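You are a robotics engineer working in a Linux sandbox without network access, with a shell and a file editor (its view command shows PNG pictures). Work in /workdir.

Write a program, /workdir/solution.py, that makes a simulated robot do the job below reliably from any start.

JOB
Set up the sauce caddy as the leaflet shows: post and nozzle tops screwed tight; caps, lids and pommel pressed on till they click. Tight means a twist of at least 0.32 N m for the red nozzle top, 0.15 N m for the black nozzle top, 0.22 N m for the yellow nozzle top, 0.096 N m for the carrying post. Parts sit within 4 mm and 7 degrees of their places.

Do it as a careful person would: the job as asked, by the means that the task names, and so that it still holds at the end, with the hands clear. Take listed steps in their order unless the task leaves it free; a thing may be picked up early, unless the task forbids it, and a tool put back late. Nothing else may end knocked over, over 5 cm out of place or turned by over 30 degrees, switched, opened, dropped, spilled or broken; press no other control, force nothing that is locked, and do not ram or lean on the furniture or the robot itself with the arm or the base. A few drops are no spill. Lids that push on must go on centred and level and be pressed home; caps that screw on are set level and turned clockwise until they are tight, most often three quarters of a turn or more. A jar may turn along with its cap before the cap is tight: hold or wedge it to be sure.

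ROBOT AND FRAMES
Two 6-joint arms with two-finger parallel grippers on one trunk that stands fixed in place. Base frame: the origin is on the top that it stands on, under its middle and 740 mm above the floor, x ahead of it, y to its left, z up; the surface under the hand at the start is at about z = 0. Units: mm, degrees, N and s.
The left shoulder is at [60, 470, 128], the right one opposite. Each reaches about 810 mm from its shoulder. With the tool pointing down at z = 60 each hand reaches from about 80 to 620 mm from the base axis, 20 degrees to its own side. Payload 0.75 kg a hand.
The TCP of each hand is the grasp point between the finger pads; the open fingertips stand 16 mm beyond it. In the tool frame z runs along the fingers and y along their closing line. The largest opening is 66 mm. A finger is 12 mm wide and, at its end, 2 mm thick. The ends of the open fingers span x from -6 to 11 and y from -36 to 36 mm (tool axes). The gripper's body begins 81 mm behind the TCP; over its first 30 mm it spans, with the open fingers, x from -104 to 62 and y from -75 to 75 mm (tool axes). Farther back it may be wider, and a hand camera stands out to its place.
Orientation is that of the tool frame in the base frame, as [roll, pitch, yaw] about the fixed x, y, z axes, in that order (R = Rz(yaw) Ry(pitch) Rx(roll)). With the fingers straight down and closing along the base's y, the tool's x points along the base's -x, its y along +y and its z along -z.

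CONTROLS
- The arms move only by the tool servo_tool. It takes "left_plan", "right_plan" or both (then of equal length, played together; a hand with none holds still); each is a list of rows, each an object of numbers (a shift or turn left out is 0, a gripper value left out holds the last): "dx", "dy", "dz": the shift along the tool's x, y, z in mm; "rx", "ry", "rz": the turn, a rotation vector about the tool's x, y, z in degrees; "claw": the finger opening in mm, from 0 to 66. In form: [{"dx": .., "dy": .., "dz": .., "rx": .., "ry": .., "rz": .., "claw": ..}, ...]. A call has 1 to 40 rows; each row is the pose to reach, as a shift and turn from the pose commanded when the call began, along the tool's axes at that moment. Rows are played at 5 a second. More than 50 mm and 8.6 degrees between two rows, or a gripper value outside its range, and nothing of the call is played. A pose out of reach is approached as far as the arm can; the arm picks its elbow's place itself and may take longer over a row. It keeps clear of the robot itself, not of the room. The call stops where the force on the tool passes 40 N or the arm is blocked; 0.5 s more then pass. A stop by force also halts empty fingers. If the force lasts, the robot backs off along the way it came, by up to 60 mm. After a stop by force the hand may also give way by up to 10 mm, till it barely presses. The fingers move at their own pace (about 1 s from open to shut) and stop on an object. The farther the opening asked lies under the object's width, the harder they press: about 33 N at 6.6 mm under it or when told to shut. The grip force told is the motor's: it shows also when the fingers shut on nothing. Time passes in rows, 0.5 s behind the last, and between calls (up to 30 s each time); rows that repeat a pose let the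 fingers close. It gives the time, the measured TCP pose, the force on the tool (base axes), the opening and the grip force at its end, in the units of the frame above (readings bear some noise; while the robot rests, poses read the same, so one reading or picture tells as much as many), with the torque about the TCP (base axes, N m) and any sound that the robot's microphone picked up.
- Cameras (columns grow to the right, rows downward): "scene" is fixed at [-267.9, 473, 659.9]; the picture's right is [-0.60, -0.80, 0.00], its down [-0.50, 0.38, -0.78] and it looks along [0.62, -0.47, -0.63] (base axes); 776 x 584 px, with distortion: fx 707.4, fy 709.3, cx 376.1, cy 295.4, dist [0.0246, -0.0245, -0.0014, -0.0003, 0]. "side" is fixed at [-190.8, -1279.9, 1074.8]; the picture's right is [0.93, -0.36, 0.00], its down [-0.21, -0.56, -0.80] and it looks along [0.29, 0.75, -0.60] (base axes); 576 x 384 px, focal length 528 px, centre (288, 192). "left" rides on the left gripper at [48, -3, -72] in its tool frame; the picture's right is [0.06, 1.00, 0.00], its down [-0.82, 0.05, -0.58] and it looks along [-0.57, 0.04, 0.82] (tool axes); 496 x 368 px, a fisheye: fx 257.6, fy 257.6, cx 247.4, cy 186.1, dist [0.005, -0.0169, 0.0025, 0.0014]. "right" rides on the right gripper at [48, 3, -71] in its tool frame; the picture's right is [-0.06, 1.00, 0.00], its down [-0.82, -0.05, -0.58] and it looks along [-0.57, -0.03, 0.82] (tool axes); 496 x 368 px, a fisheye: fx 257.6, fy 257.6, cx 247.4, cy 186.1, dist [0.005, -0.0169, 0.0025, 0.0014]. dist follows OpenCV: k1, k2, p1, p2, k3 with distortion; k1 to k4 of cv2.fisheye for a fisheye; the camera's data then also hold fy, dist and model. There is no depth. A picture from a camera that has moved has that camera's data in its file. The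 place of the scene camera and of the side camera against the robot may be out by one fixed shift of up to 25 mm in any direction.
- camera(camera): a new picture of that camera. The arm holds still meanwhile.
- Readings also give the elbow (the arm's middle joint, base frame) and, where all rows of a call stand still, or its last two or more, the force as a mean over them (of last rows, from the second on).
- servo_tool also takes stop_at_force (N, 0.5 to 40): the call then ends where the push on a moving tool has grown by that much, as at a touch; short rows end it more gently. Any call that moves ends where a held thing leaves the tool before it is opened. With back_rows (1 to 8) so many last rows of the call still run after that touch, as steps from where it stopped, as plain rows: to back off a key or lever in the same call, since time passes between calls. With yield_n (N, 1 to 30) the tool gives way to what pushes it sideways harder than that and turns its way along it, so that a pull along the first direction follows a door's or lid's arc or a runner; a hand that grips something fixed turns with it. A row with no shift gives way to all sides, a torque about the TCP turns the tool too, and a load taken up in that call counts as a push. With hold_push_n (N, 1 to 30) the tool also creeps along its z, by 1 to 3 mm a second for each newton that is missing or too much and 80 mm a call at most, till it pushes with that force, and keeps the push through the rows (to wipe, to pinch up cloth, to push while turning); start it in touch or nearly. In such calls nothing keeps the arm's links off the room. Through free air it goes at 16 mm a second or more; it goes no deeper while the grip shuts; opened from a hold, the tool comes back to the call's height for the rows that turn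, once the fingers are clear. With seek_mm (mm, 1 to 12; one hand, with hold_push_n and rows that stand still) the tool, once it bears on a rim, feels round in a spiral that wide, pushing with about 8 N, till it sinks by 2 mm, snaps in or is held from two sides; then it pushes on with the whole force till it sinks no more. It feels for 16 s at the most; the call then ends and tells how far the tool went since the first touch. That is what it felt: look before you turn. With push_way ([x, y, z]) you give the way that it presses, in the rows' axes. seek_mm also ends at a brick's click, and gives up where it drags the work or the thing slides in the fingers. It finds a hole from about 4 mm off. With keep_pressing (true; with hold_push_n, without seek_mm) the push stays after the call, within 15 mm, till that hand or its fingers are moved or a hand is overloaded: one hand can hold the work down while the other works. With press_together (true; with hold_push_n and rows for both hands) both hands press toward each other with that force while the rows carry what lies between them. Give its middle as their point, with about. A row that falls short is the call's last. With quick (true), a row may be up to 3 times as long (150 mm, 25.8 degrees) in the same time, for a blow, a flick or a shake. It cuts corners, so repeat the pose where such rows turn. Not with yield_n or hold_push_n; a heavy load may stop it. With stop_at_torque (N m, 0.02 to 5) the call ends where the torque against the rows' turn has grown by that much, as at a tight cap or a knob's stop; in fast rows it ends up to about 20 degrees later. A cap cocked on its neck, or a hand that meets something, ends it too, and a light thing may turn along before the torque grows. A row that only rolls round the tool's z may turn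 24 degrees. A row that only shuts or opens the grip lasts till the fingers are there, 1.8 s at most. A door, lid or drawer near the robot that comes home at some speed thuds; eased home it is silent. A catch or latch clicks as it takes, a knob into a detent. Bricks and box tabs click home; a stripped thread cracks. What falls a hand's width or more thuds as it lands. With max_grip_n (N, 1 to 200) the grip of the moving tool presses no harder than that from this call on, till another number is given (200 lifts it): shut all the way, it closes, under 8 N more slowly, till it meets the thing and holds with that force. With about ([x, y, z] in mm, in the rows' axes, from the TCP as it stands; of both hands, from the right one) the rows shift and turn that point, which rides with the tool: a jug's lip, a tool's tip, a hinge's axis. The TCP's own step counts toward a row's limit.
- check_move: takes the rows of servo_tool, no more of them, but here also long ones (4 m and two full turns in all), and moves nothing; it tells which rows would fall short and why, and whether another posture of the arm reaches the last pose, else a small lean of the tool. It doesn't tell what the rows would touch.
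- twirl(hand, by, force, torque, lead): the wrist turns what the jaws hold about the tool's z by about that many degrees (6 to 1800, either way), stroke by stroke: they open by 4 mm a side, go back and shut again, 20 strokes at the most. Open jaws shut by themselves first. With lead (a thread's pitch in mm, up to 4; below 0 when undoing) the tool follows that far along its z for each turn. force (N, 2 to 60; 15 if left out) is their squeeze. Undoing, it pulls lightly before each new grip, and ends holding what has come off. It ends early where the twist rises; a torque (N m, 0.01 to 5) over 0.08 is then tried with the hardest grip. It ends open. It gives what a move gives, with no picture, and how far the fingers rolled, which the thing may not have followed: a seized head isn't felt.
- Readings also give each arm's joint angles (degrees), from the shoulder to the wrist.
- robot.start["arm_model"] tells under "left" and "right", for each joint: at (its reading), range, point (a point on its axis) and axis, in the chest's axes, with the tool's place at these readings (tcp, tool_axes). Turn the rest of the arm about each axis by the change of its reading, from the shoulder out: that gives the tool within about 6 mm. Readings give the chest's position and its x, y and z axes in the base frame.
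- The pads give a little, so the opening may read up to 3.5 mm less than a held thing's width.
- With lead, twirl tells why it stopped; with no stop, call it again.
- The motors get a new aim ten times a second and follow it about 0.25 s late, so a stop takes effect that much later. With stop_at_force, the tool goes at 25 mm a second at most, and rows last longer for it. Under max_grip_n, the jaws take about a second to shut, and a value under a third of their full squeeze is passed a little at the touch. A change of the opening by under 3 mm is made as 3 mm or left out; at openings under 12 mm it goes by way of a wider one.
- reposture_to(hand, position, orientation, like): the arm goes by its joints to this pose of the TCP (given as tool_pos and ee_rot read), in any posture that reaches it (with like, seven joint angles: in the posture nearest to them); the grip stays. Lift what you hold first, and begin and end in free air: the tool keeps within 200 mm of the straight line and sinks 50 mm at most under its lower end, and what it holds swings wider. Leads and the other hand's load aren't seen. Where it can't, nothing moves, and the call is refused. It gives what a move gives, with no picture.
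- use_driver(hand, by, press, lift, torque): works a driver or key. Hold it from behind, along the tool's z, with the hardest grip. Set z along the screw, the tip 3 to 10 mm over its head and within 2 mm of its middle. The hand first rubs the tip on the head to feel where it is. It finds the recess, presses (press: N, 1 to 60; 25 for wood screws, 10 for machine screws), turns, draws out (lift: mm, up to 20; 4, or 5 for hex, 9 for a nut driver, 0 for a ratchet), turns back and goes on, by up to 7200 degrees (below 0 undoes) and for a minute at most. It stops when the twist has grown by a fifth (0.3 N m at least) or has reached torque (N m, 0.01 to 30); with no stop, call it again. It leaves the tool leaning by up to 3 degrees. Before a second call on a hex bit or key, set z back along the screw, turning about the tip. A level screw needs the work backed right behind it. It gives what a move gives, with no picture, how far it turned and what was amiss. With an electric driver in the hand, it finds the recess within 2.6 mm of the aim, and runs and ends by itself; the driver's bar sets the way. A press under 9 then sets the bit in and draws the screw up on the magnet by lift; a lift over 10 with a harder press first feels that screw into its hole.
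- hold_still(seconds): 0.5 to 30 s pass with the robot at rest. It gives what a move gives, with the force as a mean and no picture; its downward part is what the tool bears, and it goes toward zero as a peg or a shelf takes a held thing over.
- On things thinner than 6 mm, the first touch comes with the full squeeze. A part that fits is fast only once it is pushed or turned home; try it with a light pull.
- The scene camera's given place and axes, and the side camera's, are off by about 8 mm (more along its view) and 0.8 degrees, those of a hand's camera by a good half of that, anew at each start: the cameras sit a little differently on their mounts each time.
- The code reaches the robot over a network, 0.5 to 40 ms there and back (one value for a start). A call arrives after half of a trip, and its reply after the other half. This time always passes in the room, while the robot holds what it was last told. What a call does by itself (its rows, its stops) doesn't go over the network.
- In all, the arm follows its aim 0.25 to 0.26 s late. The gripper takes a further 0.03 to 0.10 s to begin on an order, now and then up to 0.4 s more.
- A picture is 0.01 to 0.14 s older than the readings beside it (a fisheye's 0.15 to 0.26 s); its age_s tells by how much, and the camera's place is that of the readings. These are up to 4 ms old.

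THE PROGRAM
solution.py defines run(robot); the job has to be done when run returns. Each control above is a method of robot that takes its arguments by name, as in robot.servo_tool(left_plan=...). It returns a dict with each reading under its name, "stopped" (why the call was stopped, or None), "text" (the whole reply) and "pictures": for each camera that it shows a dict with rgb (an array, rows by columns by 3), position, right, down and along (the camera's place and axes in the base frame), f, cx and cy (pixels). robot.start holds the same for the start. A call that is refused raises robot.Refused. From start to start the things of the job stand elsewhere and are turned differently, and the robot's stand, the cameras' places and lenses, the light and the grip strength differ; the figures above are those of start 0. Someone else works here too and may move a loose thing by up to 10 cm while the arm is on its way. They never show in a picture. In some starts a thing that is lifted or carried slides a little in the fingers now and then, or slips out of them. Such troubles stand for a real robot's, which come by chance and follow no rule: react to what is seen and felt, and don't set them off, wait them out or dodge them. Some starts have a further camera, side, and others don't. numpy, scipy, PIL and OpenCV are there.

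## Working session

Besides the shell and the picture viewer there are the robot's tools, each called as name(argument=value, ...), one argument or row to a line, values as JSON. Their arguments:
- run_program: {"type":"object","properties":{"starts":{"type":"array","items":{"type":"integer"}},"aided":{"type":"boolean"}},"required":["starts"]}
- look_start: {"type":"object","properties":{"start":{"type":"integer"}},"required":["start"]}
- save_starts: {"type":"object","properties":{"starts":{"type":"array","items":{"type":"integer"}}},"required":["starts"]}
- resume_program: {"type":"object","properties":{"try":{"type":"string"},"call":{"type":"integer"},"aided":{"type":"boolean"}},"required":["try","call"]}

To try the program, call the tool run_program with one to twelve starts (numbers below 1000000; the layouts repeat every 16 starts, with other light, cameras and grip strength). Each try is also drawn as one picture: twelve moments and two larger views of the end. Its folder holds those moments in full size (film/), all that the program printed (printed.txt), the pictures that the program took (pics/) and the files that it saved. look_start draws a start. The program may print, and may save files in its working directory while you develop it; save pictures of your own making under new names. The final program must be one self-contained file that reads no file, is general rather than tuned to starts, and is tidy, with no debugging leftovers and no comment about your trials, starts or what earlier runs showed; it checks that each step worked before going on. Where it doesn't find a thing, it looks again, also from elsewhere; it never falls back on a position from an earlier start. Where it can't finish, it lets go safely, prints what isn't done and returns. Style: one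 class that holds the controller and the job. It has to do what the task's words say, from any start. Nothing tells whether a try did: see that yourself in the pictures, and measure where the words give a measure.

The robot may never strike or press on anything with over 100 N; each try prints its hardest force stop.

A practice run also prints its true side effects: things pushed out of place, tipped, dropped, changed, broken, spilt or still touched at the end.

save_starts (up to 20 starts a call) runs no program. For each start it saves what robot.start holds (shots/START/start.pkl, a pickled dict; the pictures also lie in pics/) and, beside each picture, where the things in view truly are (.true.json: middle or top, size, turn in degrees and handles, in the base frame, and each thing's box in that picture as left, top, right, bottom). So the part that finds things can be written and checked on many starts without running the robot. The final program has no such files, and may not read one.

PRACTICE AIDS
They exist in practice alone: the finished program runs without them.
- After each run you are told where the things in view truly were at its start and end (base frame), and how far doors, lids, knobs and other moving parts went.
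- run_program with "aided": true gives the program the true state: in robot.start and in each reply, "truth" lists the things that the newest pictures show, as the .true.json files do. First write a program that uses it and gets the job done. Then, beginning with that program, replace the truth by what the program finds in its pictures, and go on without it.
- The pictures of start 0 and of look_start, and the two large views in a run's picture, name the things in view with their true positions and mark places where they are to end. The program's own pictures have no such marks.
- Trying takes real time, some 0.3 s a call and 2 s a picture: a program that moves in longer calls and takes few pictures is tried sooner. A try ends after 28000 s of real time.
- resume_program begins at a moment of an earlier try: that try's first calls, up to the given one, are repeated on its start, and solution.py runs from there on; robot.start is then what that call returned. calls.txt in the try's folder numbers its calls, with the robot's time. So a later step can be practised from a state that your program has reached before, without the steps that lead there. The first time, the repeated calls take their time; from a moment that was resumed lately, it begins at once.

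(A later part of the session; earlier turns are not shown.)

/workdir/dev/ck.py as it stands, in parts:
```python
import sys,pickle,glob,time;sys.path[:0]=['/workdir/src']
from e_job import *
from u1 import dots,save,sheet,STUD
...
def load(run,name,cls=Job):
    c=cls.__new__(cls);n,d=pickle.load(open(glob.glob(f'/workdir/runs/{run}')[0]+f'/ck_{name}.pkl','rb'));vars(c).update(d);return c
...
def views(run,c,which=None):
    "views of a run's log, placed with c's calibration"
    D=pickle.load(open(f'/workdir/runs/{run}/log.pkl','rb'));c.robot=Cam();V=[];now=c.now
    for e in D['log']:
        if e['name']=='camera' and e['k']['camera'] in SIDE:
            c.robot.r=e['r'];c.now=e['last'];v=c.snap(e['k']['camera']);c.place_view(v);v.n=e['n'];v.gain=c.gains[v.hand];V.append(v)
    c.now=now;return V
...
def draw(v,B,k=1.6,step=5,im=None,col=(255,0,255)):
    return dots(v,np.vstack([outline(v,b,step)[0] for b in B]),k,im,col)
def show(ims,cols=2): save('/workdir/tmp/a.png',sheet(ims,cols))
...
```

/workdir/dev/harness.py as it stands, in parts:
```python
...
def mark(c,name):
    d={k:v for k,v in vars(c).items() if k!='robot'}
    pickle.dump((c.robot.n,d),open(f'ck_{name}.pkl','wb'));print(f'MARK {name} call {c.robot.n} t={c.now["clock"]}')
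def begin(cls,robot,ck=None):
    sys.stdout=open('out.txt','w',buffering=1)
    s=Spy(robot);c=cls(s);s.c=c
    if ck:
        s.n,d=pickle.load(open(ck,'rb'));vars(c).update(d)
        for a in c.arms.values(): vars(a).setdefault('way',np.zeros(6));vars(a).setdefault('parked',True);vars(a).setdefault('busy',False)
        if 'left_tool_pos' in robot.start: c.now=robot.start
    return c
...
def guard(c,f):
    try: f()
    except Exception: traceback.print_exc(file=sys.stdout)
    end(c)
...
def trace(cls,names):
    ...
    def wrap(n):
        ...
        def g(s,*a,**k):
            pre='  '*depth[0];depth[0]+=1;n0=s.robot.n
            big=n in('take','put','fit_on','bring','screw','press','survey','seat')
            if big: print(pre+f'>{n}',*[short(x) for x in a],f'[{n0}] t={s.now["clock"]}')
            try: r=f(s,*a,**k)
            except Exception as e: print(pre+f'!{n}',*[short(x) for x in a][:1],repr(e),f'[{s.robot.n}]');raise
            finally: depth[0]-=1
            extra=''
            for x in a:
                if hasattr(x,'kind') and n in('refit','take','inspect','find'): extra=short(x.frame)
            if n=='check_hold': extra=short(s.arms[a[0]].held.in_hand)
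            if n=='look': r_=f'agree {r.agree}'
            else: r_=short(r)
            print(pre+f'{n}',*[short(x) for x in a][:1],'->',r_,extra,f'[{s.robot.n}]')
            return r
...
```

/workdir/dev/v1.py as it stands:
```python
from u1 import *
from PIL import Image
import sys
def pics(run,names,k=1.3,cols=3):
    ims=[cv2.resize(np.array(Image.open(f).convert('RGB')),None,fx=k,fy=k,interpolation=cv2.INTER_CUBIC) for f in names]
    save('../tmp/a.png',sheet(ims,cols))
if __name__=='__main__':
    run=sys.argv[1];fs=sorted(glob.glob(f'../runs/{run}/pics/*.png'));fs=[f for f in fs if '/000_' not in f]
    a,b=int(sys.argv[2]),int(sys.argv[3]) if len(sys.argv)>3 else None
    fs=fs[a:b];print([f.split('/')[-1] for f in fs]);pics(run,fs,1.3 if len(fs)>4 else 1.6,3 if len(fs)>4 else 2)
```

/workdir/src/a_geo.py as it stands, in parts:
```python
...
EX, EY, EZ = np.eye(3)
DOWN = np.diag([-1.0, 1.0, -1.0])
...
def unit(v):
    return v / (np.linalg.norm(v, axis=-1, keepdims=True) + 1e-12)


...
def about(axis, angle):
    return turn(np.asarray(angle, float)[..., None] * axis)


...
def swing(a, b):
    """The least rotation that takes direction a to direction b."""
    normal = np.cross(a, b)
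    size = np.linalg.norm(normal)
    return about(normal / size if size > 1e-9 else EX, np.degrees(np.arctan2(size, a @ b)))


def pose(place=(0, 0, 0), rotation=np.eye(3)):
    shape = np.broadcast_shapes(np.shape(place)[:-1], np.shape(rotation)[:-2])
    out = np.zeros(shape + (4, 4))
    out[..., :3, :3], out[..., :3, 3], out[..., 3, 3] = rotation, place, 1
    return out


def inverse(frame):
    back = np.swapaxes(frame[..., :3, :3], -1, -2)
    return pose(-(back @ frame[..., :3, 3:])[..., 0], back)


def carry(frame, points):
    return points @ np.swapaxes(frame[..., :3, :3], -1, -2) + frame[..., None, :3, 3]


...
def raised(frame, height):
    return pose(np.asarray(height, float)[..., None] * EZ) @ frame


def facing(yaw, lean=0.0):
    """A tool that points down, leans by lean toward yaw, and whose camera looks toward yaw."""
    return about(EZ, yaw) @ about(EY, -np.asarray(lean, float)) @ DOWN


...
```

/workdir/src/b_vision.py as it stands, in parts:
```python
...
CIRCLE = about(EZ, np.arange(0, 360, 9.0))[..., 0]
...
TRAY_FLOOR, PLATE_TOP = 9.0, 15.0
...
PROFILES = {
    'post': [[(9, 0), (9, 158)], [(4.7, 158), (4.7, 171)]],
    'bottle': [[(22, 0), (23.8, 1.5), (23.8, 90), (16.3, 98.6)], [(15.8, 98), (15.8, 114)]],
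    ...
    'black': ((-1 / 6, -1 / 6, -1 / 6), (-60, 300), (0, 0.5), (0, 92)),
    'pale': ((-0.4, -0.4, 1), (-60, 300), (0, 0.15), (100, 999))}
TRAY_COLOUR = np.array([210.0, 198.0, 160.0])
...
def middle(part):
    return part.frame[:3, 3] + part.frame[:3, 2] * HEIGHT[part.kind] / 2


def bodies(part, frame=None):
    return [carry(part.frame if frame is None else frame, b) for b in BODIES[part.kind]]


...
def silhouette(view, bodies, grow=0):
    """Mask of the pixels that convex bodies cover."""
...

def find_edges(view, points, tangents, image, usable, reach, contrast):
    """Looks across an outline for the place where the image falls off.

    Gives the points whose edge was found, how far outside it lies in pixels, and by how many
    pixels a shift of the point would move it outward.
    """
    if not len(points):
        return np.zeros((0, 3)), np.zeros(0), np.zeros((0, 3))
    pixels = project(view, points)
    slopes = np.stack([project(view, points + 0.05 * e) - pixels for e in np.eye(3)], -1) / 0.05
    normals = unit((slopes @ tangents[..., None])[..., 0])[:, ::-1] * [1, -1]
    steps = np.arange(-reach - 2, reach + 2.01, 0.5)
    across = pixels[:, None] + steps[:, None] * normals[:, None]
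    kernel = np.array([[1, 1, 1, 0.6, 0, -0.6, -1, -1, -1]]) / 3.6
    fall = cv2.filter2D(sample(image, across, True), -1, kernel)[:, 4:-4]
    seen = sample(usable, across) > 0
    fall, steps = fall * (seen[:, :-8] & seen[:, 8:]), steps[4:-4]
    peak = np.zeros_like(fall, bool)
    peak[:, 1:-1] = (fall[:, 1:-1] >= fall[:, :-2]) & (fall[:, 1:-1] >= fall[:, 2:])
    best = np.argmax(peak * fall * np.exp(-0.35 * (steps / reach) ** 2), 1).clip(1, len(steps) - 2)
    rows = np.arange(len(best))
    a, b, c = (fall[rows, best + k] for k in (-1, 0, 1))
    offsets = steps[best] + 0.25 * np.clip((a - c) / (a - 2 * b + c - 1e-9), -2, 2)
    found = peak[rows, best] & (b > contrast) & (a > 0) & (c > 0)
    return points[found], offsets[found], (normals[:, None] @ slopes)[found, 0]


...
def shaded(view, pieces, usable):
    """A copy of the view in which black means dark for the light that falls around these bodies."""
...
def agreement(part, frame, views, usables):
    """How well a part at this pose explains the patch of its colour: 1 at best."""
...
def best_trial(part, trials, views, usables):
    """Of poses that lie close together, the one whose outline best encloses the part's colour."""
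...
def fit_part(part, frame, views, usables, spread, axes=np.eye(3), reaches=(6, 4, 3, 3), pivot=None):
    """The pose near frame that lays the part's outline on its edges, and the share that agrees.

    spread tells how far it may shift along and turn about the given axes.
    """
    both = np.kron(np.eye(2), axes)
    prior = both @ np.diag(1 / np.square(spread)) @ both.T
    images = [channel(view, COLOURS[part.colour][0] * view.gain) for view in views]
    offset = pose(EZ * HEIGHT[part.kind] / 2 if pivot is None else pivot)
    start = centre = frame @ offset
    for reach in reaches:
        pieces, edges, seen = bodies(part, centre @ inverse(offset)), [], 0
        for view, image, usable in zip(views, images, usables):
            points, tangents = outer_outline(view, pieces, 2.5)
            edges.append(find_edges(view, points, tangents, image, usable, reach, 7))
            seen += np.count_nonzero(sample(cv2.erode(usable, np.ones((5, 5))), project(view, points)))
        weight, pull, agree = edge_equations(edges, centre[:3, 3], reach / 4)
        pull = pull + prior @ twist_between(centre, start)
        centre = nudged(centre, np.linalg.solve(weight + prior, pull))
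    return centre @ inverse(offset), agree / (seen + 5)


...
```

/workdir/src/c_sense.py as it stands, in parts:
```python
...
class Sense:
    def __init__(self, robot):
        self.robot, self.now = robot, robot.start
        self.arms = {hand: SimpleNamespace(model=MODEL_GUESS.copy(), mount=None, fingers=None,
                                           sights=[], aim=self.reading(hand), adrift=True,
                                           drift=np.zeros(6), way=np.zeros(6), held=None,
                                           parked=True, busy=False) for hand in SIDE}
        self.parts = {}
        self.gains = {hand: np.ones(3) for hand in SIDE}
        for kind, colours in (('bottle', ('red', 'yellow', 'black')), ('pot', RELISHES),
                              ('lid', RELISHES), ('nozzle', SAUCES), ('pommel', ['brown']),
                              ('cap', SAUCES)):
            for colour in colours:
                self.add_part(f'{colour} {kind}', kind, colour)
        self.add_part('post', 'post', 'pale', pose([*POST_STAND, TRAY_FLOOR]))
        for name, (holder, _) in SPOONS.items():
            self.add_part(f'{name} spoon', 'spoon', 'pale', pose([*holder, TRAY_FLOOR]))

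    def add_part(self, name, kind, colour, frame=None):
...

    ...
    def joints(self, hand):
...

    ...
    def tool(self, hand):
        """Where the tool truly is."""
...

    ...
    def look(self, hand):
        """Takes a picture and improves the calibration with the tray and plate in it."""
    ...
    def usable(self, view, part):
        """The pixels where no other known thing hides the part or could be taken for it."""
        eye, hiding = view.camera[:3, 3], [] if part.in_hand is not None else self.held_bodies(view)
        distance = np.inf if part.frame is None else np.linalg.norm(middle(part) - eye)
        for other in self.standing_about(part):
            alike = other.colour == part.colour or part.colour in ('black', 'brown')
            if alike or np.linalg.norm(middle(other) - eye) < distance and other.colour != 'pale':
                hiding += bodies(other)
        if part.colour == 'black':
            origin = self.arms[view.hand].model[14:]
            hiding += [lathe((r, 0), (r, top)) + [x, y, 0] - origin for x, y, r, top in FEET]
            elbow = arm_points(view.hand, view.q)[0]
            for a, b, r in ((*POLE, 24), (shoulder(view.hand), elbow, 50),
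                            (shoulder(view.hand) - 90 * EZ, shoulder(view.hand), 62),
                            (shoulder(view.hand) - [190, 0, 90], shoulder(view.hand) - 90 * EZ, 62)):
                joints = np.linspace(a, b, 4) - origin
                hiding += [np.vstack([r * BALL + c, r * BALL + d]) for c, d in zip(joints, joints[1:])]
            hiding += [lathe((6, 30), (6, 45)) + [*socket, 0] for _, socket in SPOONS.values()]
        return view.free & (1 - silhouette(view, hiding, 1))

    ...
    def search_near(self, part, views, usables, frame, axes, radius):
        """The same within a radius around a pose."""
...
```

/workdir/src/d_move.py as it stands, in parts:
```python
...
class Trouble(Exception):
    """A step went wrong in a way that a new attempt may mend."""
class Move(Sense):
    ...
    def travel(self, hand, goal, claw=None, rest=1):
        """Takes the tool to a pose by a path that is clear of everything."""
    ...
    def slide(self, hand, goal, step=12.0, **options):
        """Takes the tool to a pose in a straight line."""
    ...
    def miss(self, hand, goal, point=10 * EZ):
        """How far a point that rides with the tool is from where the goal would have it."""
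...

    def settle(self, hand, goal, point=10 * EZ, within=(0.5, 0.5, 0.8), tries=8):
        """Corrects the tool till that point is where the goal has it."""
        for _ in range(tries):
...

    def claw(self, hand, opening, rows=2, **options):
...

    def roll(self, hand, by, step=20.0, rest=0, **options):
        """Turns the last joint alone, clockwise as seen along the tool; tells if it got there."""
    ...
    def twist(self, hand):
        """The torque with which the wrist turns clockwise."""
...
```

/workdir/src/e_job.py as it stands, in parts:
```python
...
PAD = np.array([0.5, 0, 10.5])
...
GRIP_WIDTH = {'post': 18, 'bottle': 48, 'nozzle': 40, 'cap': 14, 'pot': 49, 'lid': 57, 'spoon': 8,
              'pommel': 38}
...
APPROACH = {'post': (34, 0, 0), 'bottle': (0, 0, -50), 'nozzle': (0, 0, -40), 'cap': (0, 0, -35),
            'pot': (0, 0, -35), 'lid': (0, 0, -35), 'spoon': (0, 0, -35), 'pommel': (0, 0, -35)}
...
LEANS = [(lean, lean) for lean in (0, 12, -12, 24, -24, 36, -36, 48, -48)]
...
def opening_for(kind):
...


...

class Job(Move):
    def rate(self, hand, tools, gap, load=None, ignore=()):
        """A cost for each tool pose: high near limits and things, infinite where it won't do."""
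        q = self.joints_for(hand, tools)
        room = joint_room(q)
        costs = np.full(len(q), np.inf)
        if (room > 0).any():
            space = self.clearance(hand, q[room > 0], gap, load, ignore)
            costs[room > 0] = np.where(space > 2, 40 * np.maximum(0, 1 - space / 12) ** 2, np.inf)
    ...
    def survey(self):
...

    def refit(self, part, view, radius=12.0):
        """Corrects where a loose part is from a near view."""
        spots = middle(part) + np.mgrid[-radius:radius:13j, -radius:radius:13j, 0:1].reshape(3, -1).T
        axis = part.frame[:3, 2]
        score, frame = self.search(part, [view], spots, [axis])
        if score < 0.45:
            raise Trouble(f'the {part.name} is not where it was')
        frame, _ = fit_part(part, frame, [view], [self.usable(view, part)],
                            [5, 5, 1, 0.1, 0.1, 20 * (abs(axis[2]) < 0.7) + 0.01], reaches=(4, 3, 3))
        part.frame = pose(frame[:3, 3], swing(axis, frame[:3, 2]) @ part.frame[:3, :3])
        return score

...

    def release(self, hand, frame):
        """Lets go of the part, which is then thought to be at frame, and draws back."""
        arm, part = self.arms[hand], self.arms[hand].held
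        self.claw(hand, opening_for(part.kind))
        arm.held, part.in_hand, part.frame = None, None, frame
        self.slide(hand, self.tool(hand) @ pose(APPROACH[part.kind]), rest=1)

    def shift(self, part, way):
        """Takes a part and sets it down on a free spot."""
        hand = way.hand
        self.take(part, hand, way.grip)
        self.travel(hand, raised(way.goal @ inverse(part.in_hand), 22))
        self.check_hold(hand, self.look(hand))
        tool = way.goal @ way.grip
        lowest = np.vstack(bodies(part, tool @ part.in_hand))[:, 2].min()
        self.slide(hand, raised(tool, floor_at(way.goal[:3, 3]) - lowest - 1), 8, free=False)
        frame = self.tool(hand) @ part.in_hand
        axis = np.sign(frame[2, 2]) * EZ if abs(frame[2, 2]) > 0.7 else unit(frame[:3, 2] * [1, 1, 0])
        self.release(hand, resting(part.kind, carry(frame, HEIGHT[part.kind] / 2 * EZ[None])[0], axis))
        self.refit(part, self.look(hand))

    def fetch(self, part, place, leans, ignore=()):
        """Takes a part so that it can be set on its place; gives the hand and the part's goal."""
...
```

```bash
cd /workdir && cat runs/018_start4/solution.py | tail -n +4; cat runs/018_start4/out.txt | tail -30; ls runs/015_start4/pics runs/018_start4/pics runs/020_start4/pics | grep png; cd dev && python v1.py 015_start4 0 6
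```

```text
def run(robot):
    c=begin(Job,robot,'/workdir/runs/015_start4/ck_over.pkl')
    def f():
        h=c.h;T1=c.T1;p=c.parts['post'];foot=p.in_hand[:3,3]
        c.travel('left',sideview(c,'left',[0,0,26],170,(-90,),(65,)),rest=2);c.look('left');mark(c,'side')
        for off in ((0,0),(0,-1.3),(1.1,.6),(-1.1,.6)):
            G=pose([*off,0])@T1;print('off',off)
            c.slide(h,raised(G,27));c.slide(h,raised(G,20.5),2);print(c.miss(h,T1,foot),end=' ')
            for i in range(8):
                if np.linalg.norm(c.miss(h,G,foot)[:2])<.45: break
                c.steer(h,G,foot,LEVEL);print(c.miss(h,T1,foot),end=' ')
            print()
            for i in range(4):
                c.steer(h,raised(G,c.miss(h,T1,foot)[2]-2),foot,PLUNGE,force=np.array([0,0,-2.*(i>1)]),free=False);print(c.miss(h,T1,foot),end='');st(c,h)
            c.look('left')
            if c.miss(h,T1,foot)[2]<14: break
        c.look(h)
    guard(c,f)
sideview -90 65
MARK side call 49 t=73.3
off (0, 0)
[-0.4  1.7 22.4] [-1.   0.2 22.2] [-0.6 -1.1 21.8] [ 0.4 -0.4 21.6] [ 0.6 -0.1 21.6] [-0.3  0.8 21.4] [ 0.1 -0.  21.3] 
[ 1.   0.5 22.7] r tcp [  2.9   0.1 153.2] z [0.  0.1] gap 16.6 grip 33.2 F [-7.1, -13.1, -4.6] M [0.0, 0.05, -0.02] t 80.4
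[ 1.6  0.9 22.6] r tcp [  3.2   0.5 153.2] z [0.2 0.1] gap 16.6 grip 32.7 F [2.2, 4.0, 3.2] M [-0.27, 0.22, 0.01] t 81.1
[ 1.3  0.7 21.2] r tcp [  3.1   0.6 151.8] z [ 0.1 -0.1] gap 16.6 grip 32.7 F [-0.4, -1.2, 2.8] M [-0.02, 0.07, 0.01] t 81.8
[ 0.5 -0.5 19.2] r tcp [  2.6  -0.1 149.7] z [-0.1 -0.3] gap 16.6 grip 33.1 F [2.1, 4.3, 4.2] M [-0.25, 0.2, -0.01] t 82.7
off (0, -1.3)
[ 2.  -0.1 23. ] [-0.3 -2.1 22.9] [-0.3 -2.5 22.6] [-1.  -1.8 22.4] [ 0.6  0.4 22.2] [ 0.4 -2.4 22.1] [-0.7 -2.4 22.2] [ 0.1  0.2 22.3] [ 0.6  0.1 22.3] 
[-0.3 -1.  22.1] r tcp [  1.3  -1.5 152.7] z [0.2 0.1] gap 16.6 grip 33.3 F [0.6, 1.1, 1.1] M [0.19, -0.02, 0.0] t 91.3
[-0.1 -1.8 22. ] r tcp [  1.4  -2.  152.6] z [ 0.2 -0. ] gap 16.6 grip 33.0 F [-3.0, -4.6, -2.9] M [-0.15, 0.17, 0.01] t 92.1
[-0.3 -2.4 21.6] r tcp [  1.4  -2.2 152.2] z [ 0.1 -0.2] gap 16.6 grip 33.0 F [-6.1, -13.1, -4.9] M [0.3, -0.07, 0.02] t 92.8
[ 0.1 -1.6 20.8] r tcp [  1.8  -1.4 151.4] z [ 0.1 -0.2] gap 16.6 grip 33.1 F [-7.1, -14.1, -5.1] M [0.33, -0.07, 0.01] t 93.5
off (1.1, 0.6)
[ 2.1  1.6 20.8] [-0.1 -0.2 19.8] [ 0.1 -0.8 19.8] [ 1.9  0.8 19.9] [ 1.3  1.2 19.8] [ 1.3  1.8 19.7] [ 1.9  0.6 19.6] [ 1.8  0.3 19.6] [ 1.6  0.  19.6] 
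[ 4.   3.6 23. ] r tcp [  4.3   2.3 153.5] z [0.8 0.5] gap 16.6 grip 33.0 F [-5.9, -12.5, -4.8] M [0.02, 0.08, 0.02] t 102.4
[ 3.6  3.2 24.8] r tcp [  3.6   1.9 155.4] z [0.9 0.5] gap 16.6 grip 32.5 F [7.8, 15.9, 1.3] M [-0.23, 0.02, 0.04] t 103.3
[ 3.3  3.4 25.6] r tcp [  3.    1.7 156.2] z [1.  0.7] gap 16.6 grip 32.5 F [9.0, 15.6, -0.2] M [0.1, 0.03, 0.02] t 104.0
[ 3.3  3.3 25.7] r tcp [  3.    1.6 156.3] z [1.  0.7] gap 16.6 grip 33.1 F [7.6, 15.1, 0.8] M [0.14, 0.02, 0.04] t 104.7
off (-1.1, 0.6)
[-1.5  3.8 23.1] [-1.3  0.6 22. ] 
[-0.9  0.3 21.4] r tcp [  1.7  -0.  152. ] z [-0.3  0.1] gap 16.6 grip 33.2 F [-6.9, -13.9, -5.6] M [0.32, -0.06, 0.02] t 108.7
[-0.7  0.6 21.4] r tcp [  1.9   0.2 152. ] z [-0.3  0.1] gap 16.6 grip 33.2 F [-6.5, -14.1, -5.6] M [0.33, -0.07, 0.02] t 109.4
[-1.6 -1.  17.6] r tcp [  1.6   0.1 148.2] z [-0.6 -0.6] gap 16.6 grip 32.7 F [-7.4, -14.3, -5.8] M [0.31, -0.1, -0.01] t 110.2
[-2.8 -0.5 15.1] r tcp [  0.7   1.  145.6] z [-0.8 -0.8] gap 16.6 grip 33.0 F [-7.2, -13.6, -3.5] M [0.1, 0.11, 0.06] t 110.9
MARK end call 101 t=110.9
039_right.png
043_right.png
046_right.png
049_right.png
059_right.png
061_right.png
064_left.png
078_left.png
095_left.png
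112_left.png
121_left.png
122_right.png
123_right.png
131_left.png
132_right.png
134_left.png
135_right.png
['039_right.png', '043_right.png', '046_right.png', '049_right.png', '059_right.png']
```

View /workdir/tmp/a.png

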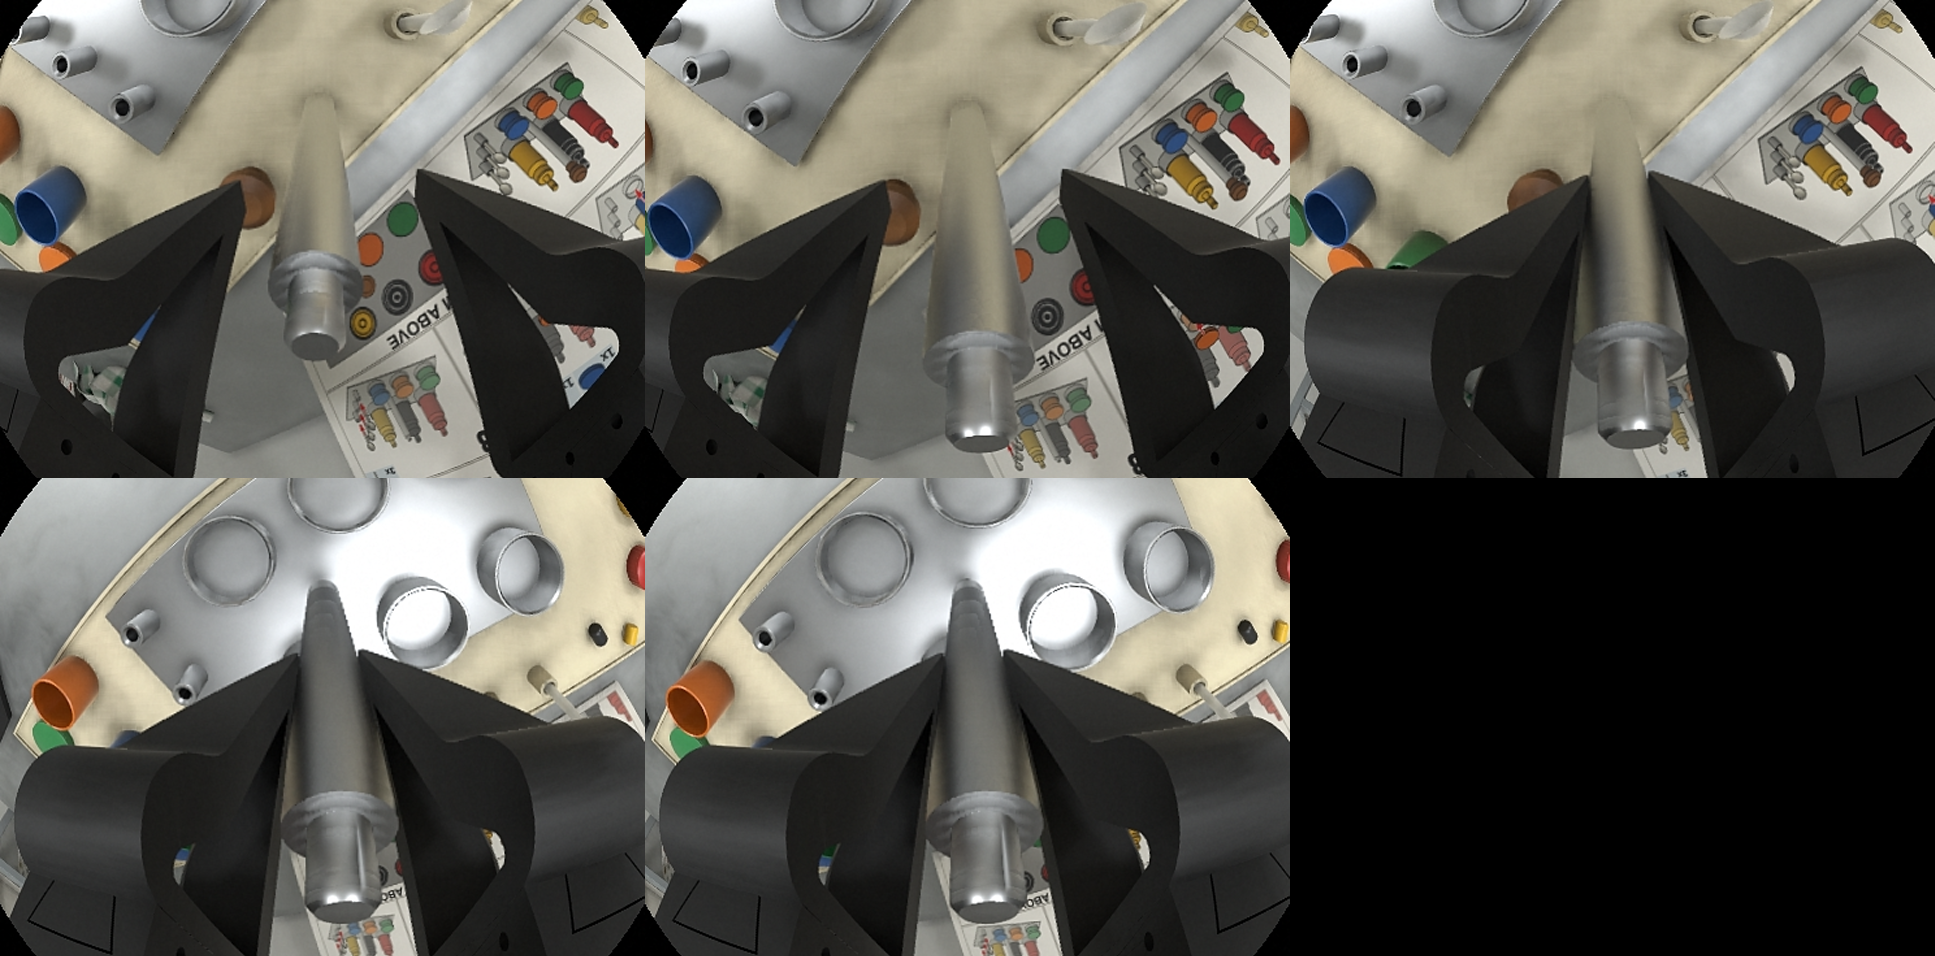

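```bash
cd /workdir && python - <<'E'
import re
s=open('src/b_vision.py').read()
s=s.replace('''def find_edges(view, points, tangents, image, usable, reach, contrast):
    """Looks across an outline for the place where the image falls off.
''','''def find_edges(view, points, tangents, image, usable, reach, contrast, either=False):
    """Looks across an outline for the place where the image falls off, or either falls or rises.
''')
s=s.replace('''    fall, steps = fall * (seen[:, :-8] & seen[:, 8:]), steps[4:-4]
''','''    fall, steps = (abs(fall) if either else fall) * (seen[:, :-8] & seen[:, 8:]), steps[4:-4]
''')
s=s.replace('''            edges.append(find_edges(view, points, tangents, image, usable, reach, 7))
''','''            edges.append(find_edges(view, points, tangents, image, usable, reach, 7,
                                    part.colour == 'steel'))
''')
s=s.replace('''    'pale': ((-0.4''','''    'steel': ((0.2, 0.2, 0.4), (-60, 300), (0, 0.3), (60, 999)),
    'pale': ((-0.4''')
open('src/b_vision.py','w').write(s)
s=open('src/c_sense.py').read()
s=s.replace("self.add_part('post', 'post', 'pale',","self.add_part('post', 'post', 'steel',")
s=s.replace("and other.colour != 'pale':","and other.kind != 'spoon':")
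open('src/c_sense.py','w').write(s)
E
cat > dev/x1.py <<'E'
from ck import *
ims=[]
for run in ('015_start4','018_start4','020_start4'):
    c=load('020_start4','end');p=c.parts['post'];p.colour='steel'
    for a in c.arms.values(): vars(a).setdefault('held',None)
    for v in views(run,c):
        if v.hand!='right': continue
        nom=pose(PAD+108*EZ,DOWN)
        if v.gap>20: nom=inverse(v.tool)@pose([150,-55,9] if run<'016' else [0,0,19.4])
        us=np.uint8(v.rgb.sum(-1)>0)
        us=v.free|(silhouette(v,bodies(p,v.tool@nom@pose([0,0,135]))[:1],6)&us)
        f,sh=fit_part(p,v.tool@nom,[v],[us],[1.5,1,1.5,1,3,.1],v.tool[:3,:3],(14,10,7,5,4,3,3),108*EZ)
        g=inverse(v.tool)@f
        print(run,v.n,v.gap,'share %.2f'%sh,'foot',g[:3,3],'pad',carry(g,108*EZ[None])[0],'top',carry(g,158*EZ[None])[0],'world',f[:3,3],f[:3,2]*57.3)
        ims.append(draw(v,bodies(p,f),1.3))
show(ims[:9],3)
E
cd dev && python x1.py
```

```text
015_start4 30 49.9 share 0.63 foot [  1.8  -2.7 134. ] pad [ 2.1 -2.8 26. ] top [  2.2  -2.9 -24. ] world [150.1 -55.2   8.5] [-0.   0.1 57.3]
015_start4 33 49.9 share 0.69 foot [ -0.1  -1.3 118.2] pad [-0.3 -0.4 10.2] top [ -0.4   0.1 -39.7] world [150.5 -55.8   8.7] [ 0.2  0.1 57.3]
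015_start4 36 16.6 share 0.58 foot [  3.6  -0.1 118.8] pad [ 0.6  0.3 10.8] top [ -0.8   0.5 -39.1] world [148.3 -53.1  21.8] [ 1.3 -0.9 57.3]
015_start4 38 16.6 share 0.69 foot [ -1.4  -0.4 118.6] pad [ 0.5  0.2 10.7] top [  1.4   0.5 -39.3] world [-0.9 -2.5 40.4] [-0.7  1.  57.3]
015_start4 47 16.6 share 0.64 foot [ -1.4  -0.3 118.7] pad [ 0.6  0.2 10.7] top [  1.5   0.5 -39.3] world [ 3.5 -1.3 30.2] [-1.1  0.6 57.3]
018_start4 101 16.6 share 0.68 foot [ -1.7  -0.1 117.9] pad [1.8 0.5 9.9] top [  3.4   0.7 -40. ] world [ 1.  -1.2 27.4] [-0.7  2.1 57.3]
020_start4 109 16.6 share 0.40 foot [  1.4  -1.7 119.3] pad [-1.  -0.4 11.3] top [ -2.1   0.2 -38.7] world [ 0.   0.1 18.1] [ 0.9 -1.  57.3]
020_start4 112 26.6 share 0.79 foot [  1.1  -1.1 118. ] pad [ 1.7  1.  10. ] top [  2.    1.9 -40. ] world [ 0.2 -0.3 19.4] [-0.2  0.3 57.3]
```

View /workdir/tmp/a.png

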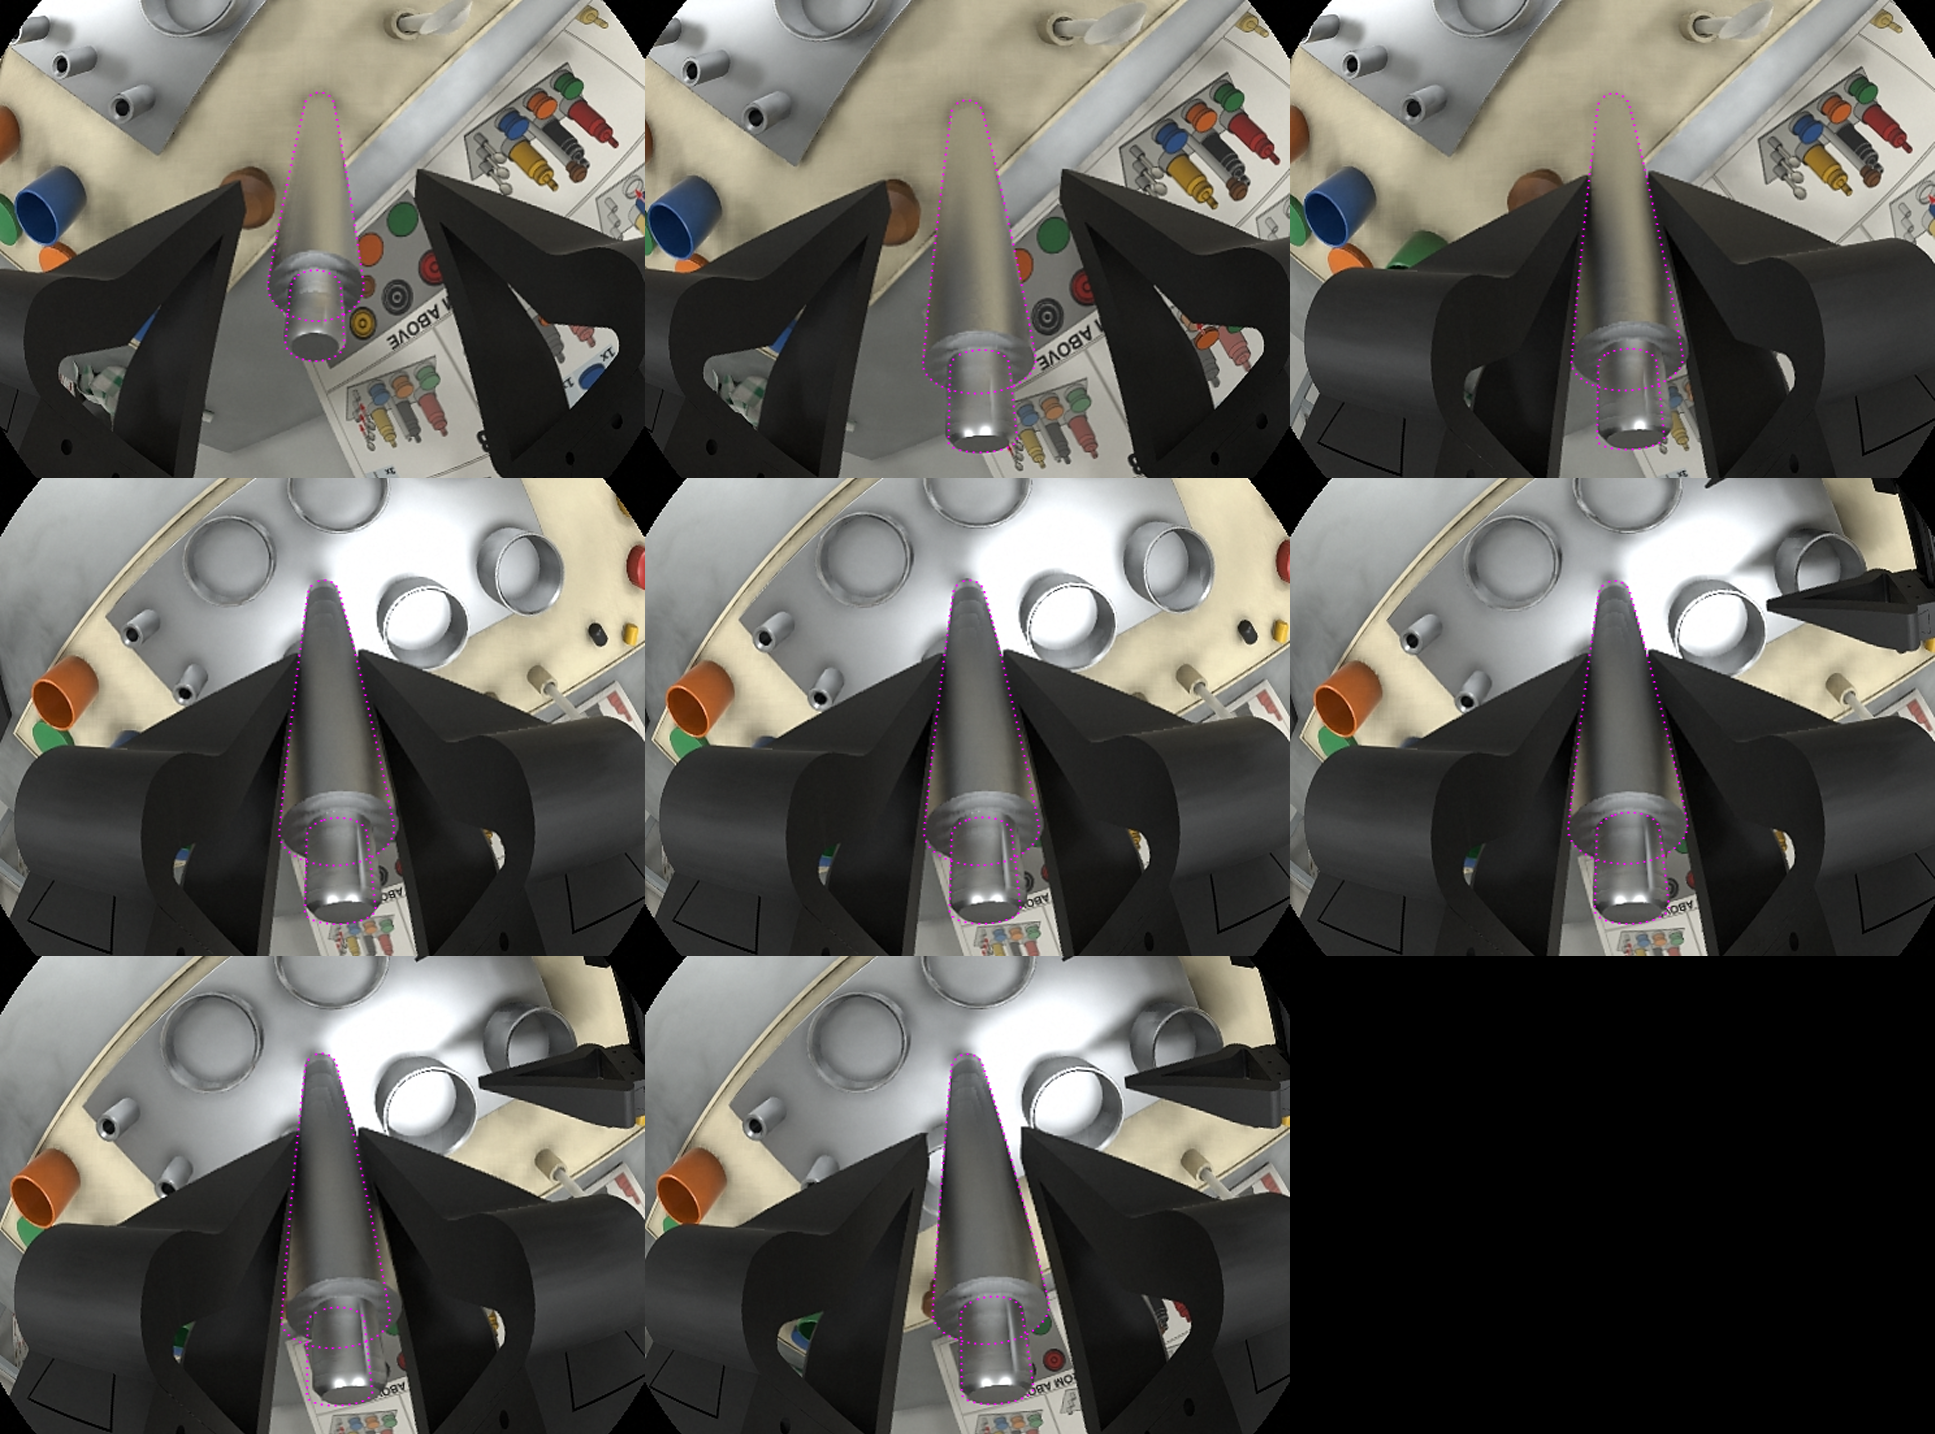

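```bash
cd /workdir
python - <<'E'
s=open('src/b_vision.py').read()
s=s.replace("[(4.7, 158), (4.7, 171)]]","[(4.7, 158), (4.7, 170), (3.7, 171)]]")
open('src/b_vision.py','w').write(s)
s=open('src/e_job.py').read()
a=s.index('    def refit(self');b=s.index('    def release(self')
s=s[:a]+'''    def best_fit(self, part, view, frames, spread, axes=np.eye(3), pivot=None):
        """Fits the part's outline from each of these poses; gives the best score and its pose."""
        usable, found = self.usable(view, part), []
        if part.colour == 'black':
            view = shaded(view, bodies(part, frames[0]), usable)
        for k, frame in enumerate(frames):
            frame, score = fit_part(part, frame, [view], [usable], spread, axes, (8, 6, 4, 3, 3), pivot)
            if part.colour not in ('steel', 'pale'):
                score = (score + agreement(part, frame, [view], [usable])) / 2
            found.append((score - 0.05 * (k > 0), frame))
        return max(found, key=first)

    def refit(self, part, view, radius=12.0):
        """Corrects where a loose part is from a near view."""
        axis = part.frame[:3, 2]
        if part.colour in ('steel', 'pale'):
            score, frame = self.best_fit(part, view, [part.frame], [0.7, 0.7, 0.3, 0.3, 0.3, 0.1])
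        else:
            axes = [axis] if abs(axis[2]) > 0.7 else about(EZ, np.arange(-30, 31, 15)) @ axis
            score, frame = self.search_near(part, [view], [self.usable(view, part)], part.frame,
                                            axes, radius)
            if score < 0.45:
                raise Trouble(f'the {part.name} is not where it was')
        part.frame = pose(frame[:3, 3], swing(axis, frame[:3, 2]) @ part.frame[:3, :3])
        return score

    def check_hold(self, hand):
        """Measures how the held part lies in the fingers."""
        part = self.arms[hand].held
        if self.gap(hand) < GRIP_WIDTH[part.kind] / 2:
            raise Trouble(f'the {part.name} has slipped out')
        view = self.look(hand)
        pads, grip = view.tool @ pose(PAD), pose(-PAD) @ part.in_hand
        if part.colour in ('steel', 'pale'):
            frames = [pads @ pose(down * EZ, about(EY, tilt)) @ grip
                      for down in (0, 4) for tilt in (0, -2, 2, -5, 5)]
        else:
            x, z, tilt = np.mgrid[-5:5.1:1, -4:8.1:1.5, -12:12.1:3].reshape(3, -1)
            trials = pads @ pose(np.stack([x, 0 * x, z], -1), about(EY, tilt)) @ grip
            frames = [pads @ grip, best_trial(part, trials, [view], [self.usable(view, part)])[1]]
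        score, frame = self.best_fit(part, view, frames, [1.5, 0.6, 1.5, 0.7, 2, 0.3], pads[:3, :3],
                                     inverse(grip)[:3, 3])
        if score > 0.45:
            part.in_hand = inverse(view.tool) @ frame
        return score

    def grip(self, hand, part):
        """Shuts the fingers on a part, which draws it into their middle."""
        gap = self.claw(hand, 0, max_grip_n=200)
        if not -4.5 < gap - GRIP_WIDTH[part.kind] < 2.5:
            self.claw(hand, opening_for(part.kind))
            raise Trouble(f'the fingers missed the {part.name}')
        grip = pose(-PAD) @ inverse(self.tool(hand)) @ part.frame
        grip = pose(rotation=swing(grip[:3, 2], unit(grip[:3, 2] * [1, 0, 1]))) @ grip
        grip[1, 3] = 0
        self.arms[hand].held, part.in_hand = part, pose(PAD) @ grip

    def take(self, part, hand, grip):
        approach = pose(APPROACH[part.kind])
        self.travel(hand, part.frame @ grip @ approach, claw=opening_for(part.kind))
        self.refit(part, self.look(hand))
        self.settle(hand, part.frame @ grip @ approach, within=(3, 3, 8), tries=2)
        self.slide(hand, part.frame @ grip)
        self.settle(hand, part.frame @ grip, within=(1.5, 1.5, 2), tries=2)
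        self.refit(part, self.look(hand), 6)
        self.settle(hand, part.frame @ grip, within=(0.9, 0.9, 1.5), tries=3)
        self.grip(hand, part)
        self.slide(hand, raised(self.tool(hand), 30), 8)

'''+s[b:]
s=s.replace("self.check_hold(hand, self.look(hand))","self.check_hold(hand)")
s=s.replace("class Job(Move):","class Handle(Move):")
open('src/e_job.py','w').write(s)
E
cat > src/f_steps.py <<'E'
from e_job import *

# Steps across a rim, in units of the step that a fit forgives, to try one after another.
HOPS = np.vstack([np.zeros(3), np.zeros(3), CIRCLE[[0, 20, 10, 30]], 1.5 * CIRCLE[5::10], 2 * CIRCLE[::10]])


def heading_of(tool):
    """The yaw toward which an upright tool's camera looks."""
    return np.degrees(np.arctan2(-tool[1, 0], -tool[0, 0]))


class Job(Handle):
    def lower(self, hand, goal, rim, entered, hop):
        """Lowers the held part toward its goal till its foot has got past a rim.

        rim is the height over the goal at which it would catch, entered one that shows it hasn't.
        """
        part = self.arms[hand].held
        self.travel(hand, raised(goal @ inverse(part.in_hand), rim + 14))
        for k, offset in enumerate(hop * HOPS):
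            self.check_hold(hand)
            foot, tool = part.in_hand[:3, 3], pose(offset) @ goal @ inverse(part.in_hand)
            self.settle(hand, raised(tool, rim + 6), foot, within=(0.6, 0.6, 2.5), tries=6)
            self.slide(hand, raised(tool, entered - 3), 5, free=False, rest=1)
            if self.miss(hand, tool, foot)[2] < entered:
                return tool
            self.slide(hand, raised(tool, rim + 12), rest=1)
        raise Trouble(f'the {part.name} does not go in')

    def stand_in_ring(self, part, place, rim):
        hand, goal = self.fetch(part, place, LEANS)
        tool = self.lower(hand, goal, rim, rim - 5, 2.0)
        self.slide(hand, raised(tool, -1.5), 8, free=False)
        self.release(hand, goal)
        self.refit(part, self.look(hand), 5)

    def wind(self, hand, part, height, squeeze, torque, strokes):
        """Turns a part clockwise, stroke by stroke, till it resists; gives how far it went."""
        turned = 0.0
        for _ in range(strokes):
            self.claw(hand, GRIP_WIDTH[part.kind] + 10)
            self.roll(hand, -145 - self.joints(hand)[5], 24)
            self.centre(hand, part, height)
            self.claw(hand, 0, max_grip_n=squeeze)
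            start = self.joints(hand)[5]
            free = self.roll(hand, 145 - start, 12, stop_at_torque=torque)
            turned += self.joints(hand)[5] - start
            if not free:
                break
        return turned

    def centre(self, hand, part, height):
        tool = pose(part.frame[:3, 3] + (height + PAD[2]) * EZ, facing(heading_of(self.tool(hand))))
        return self.settle(hand, tool, within=(0.6, 0.6, 1.5), tries=5)

    def tighten(self, hand, part, height, torque):
        """Turns on in small steps with the hardest grip; tells whether the torque was reached."""
        self.claw(hand, GRIP_WIDTH[part.kind] + 10)
        if self.joints(hand)[5] > 60:
            self.roll(hand, -90, 24)
        self.centre(hand, part, height)
        self.claw(hand, 0, max_grip_n=200)
        twists = [0.0]
        while len(twists) < 24 and np.mean(twists[-2:]) < torque:
            self.roll(hand, 3, 1.5, rest=3)
            twists.append(self.twist(hand))
        print('   twists', np.round(100 * np.array(twists)))
        self.claw(hand, GRIP_WIDTH[part.kind] + 10)
        return np.mean(twists[-2:]) >= torque

    def mount_post(self):
        post = self.parts['post']
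        hand, goal = self.fetch(post, PLATE_TOP * EZ, LEANS)
        tool = self.lower(hand, goal, 14, 9, 2.5)
        self.slide(hand, raised(tool, 2), 3, free=False)
        self.claw(hand, opening_for('post'))
        self.arms[hand].held, post.in_hand, post.frame = None, None, pose((PLATE_TOP + 4) * EZ)
        self.slide(hand, pose(130 * EZ, facing(heading_of(tool))) @ pose(-PAD), 6)
        self.wind(hand, post, 112, 15, 0.1, 9)
        post.frame = pose(PLATE_TOP * EZ)
        self.tighten(hand, post, 115, 0.19)
        self.claw(hand, opening_for('post'))
        self.slide(hand, raised(self.tool(hand), 70))
E
sed -i 's/^from e_job import \*/from f_steps import */' dev/ck.py
cat > solution.py <<'E'
import sys; sys.path[:0]=['/workdir/src','/workdir/dev']
from f_steps import *
from harness import *
def run(robot):
    c=begin(trace(Job,'take refit check_hold hand_over fetch shift settle lower wind tighten stand_in_ring'),robot)
    def f():
        c.survey();mark(c,'survey');print({p.name:round(p.score,2) for p in c.parts.values() if hasattr(p,'score')})
        c.mount_post();mark(c,'post')
        for col in ('yellow','black','red'):
            c.stand_in_ring(c.parts[col+' bottle'],np.array([50,SAUCES[col],PLATE_TOP]),28);mark(c,col)
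    guard(c,f)
E
sed -i "s/big=n in('take','put','fit_on','bring','screw','press','survey','seat')/big=n in('take','lower','wind','screw','press','survey','seat','stand_in_ring')/" dev/harness.py
python -c "import sys;sys.path[:0]=['src'];import f_steps"
```

```text
(no output)
```

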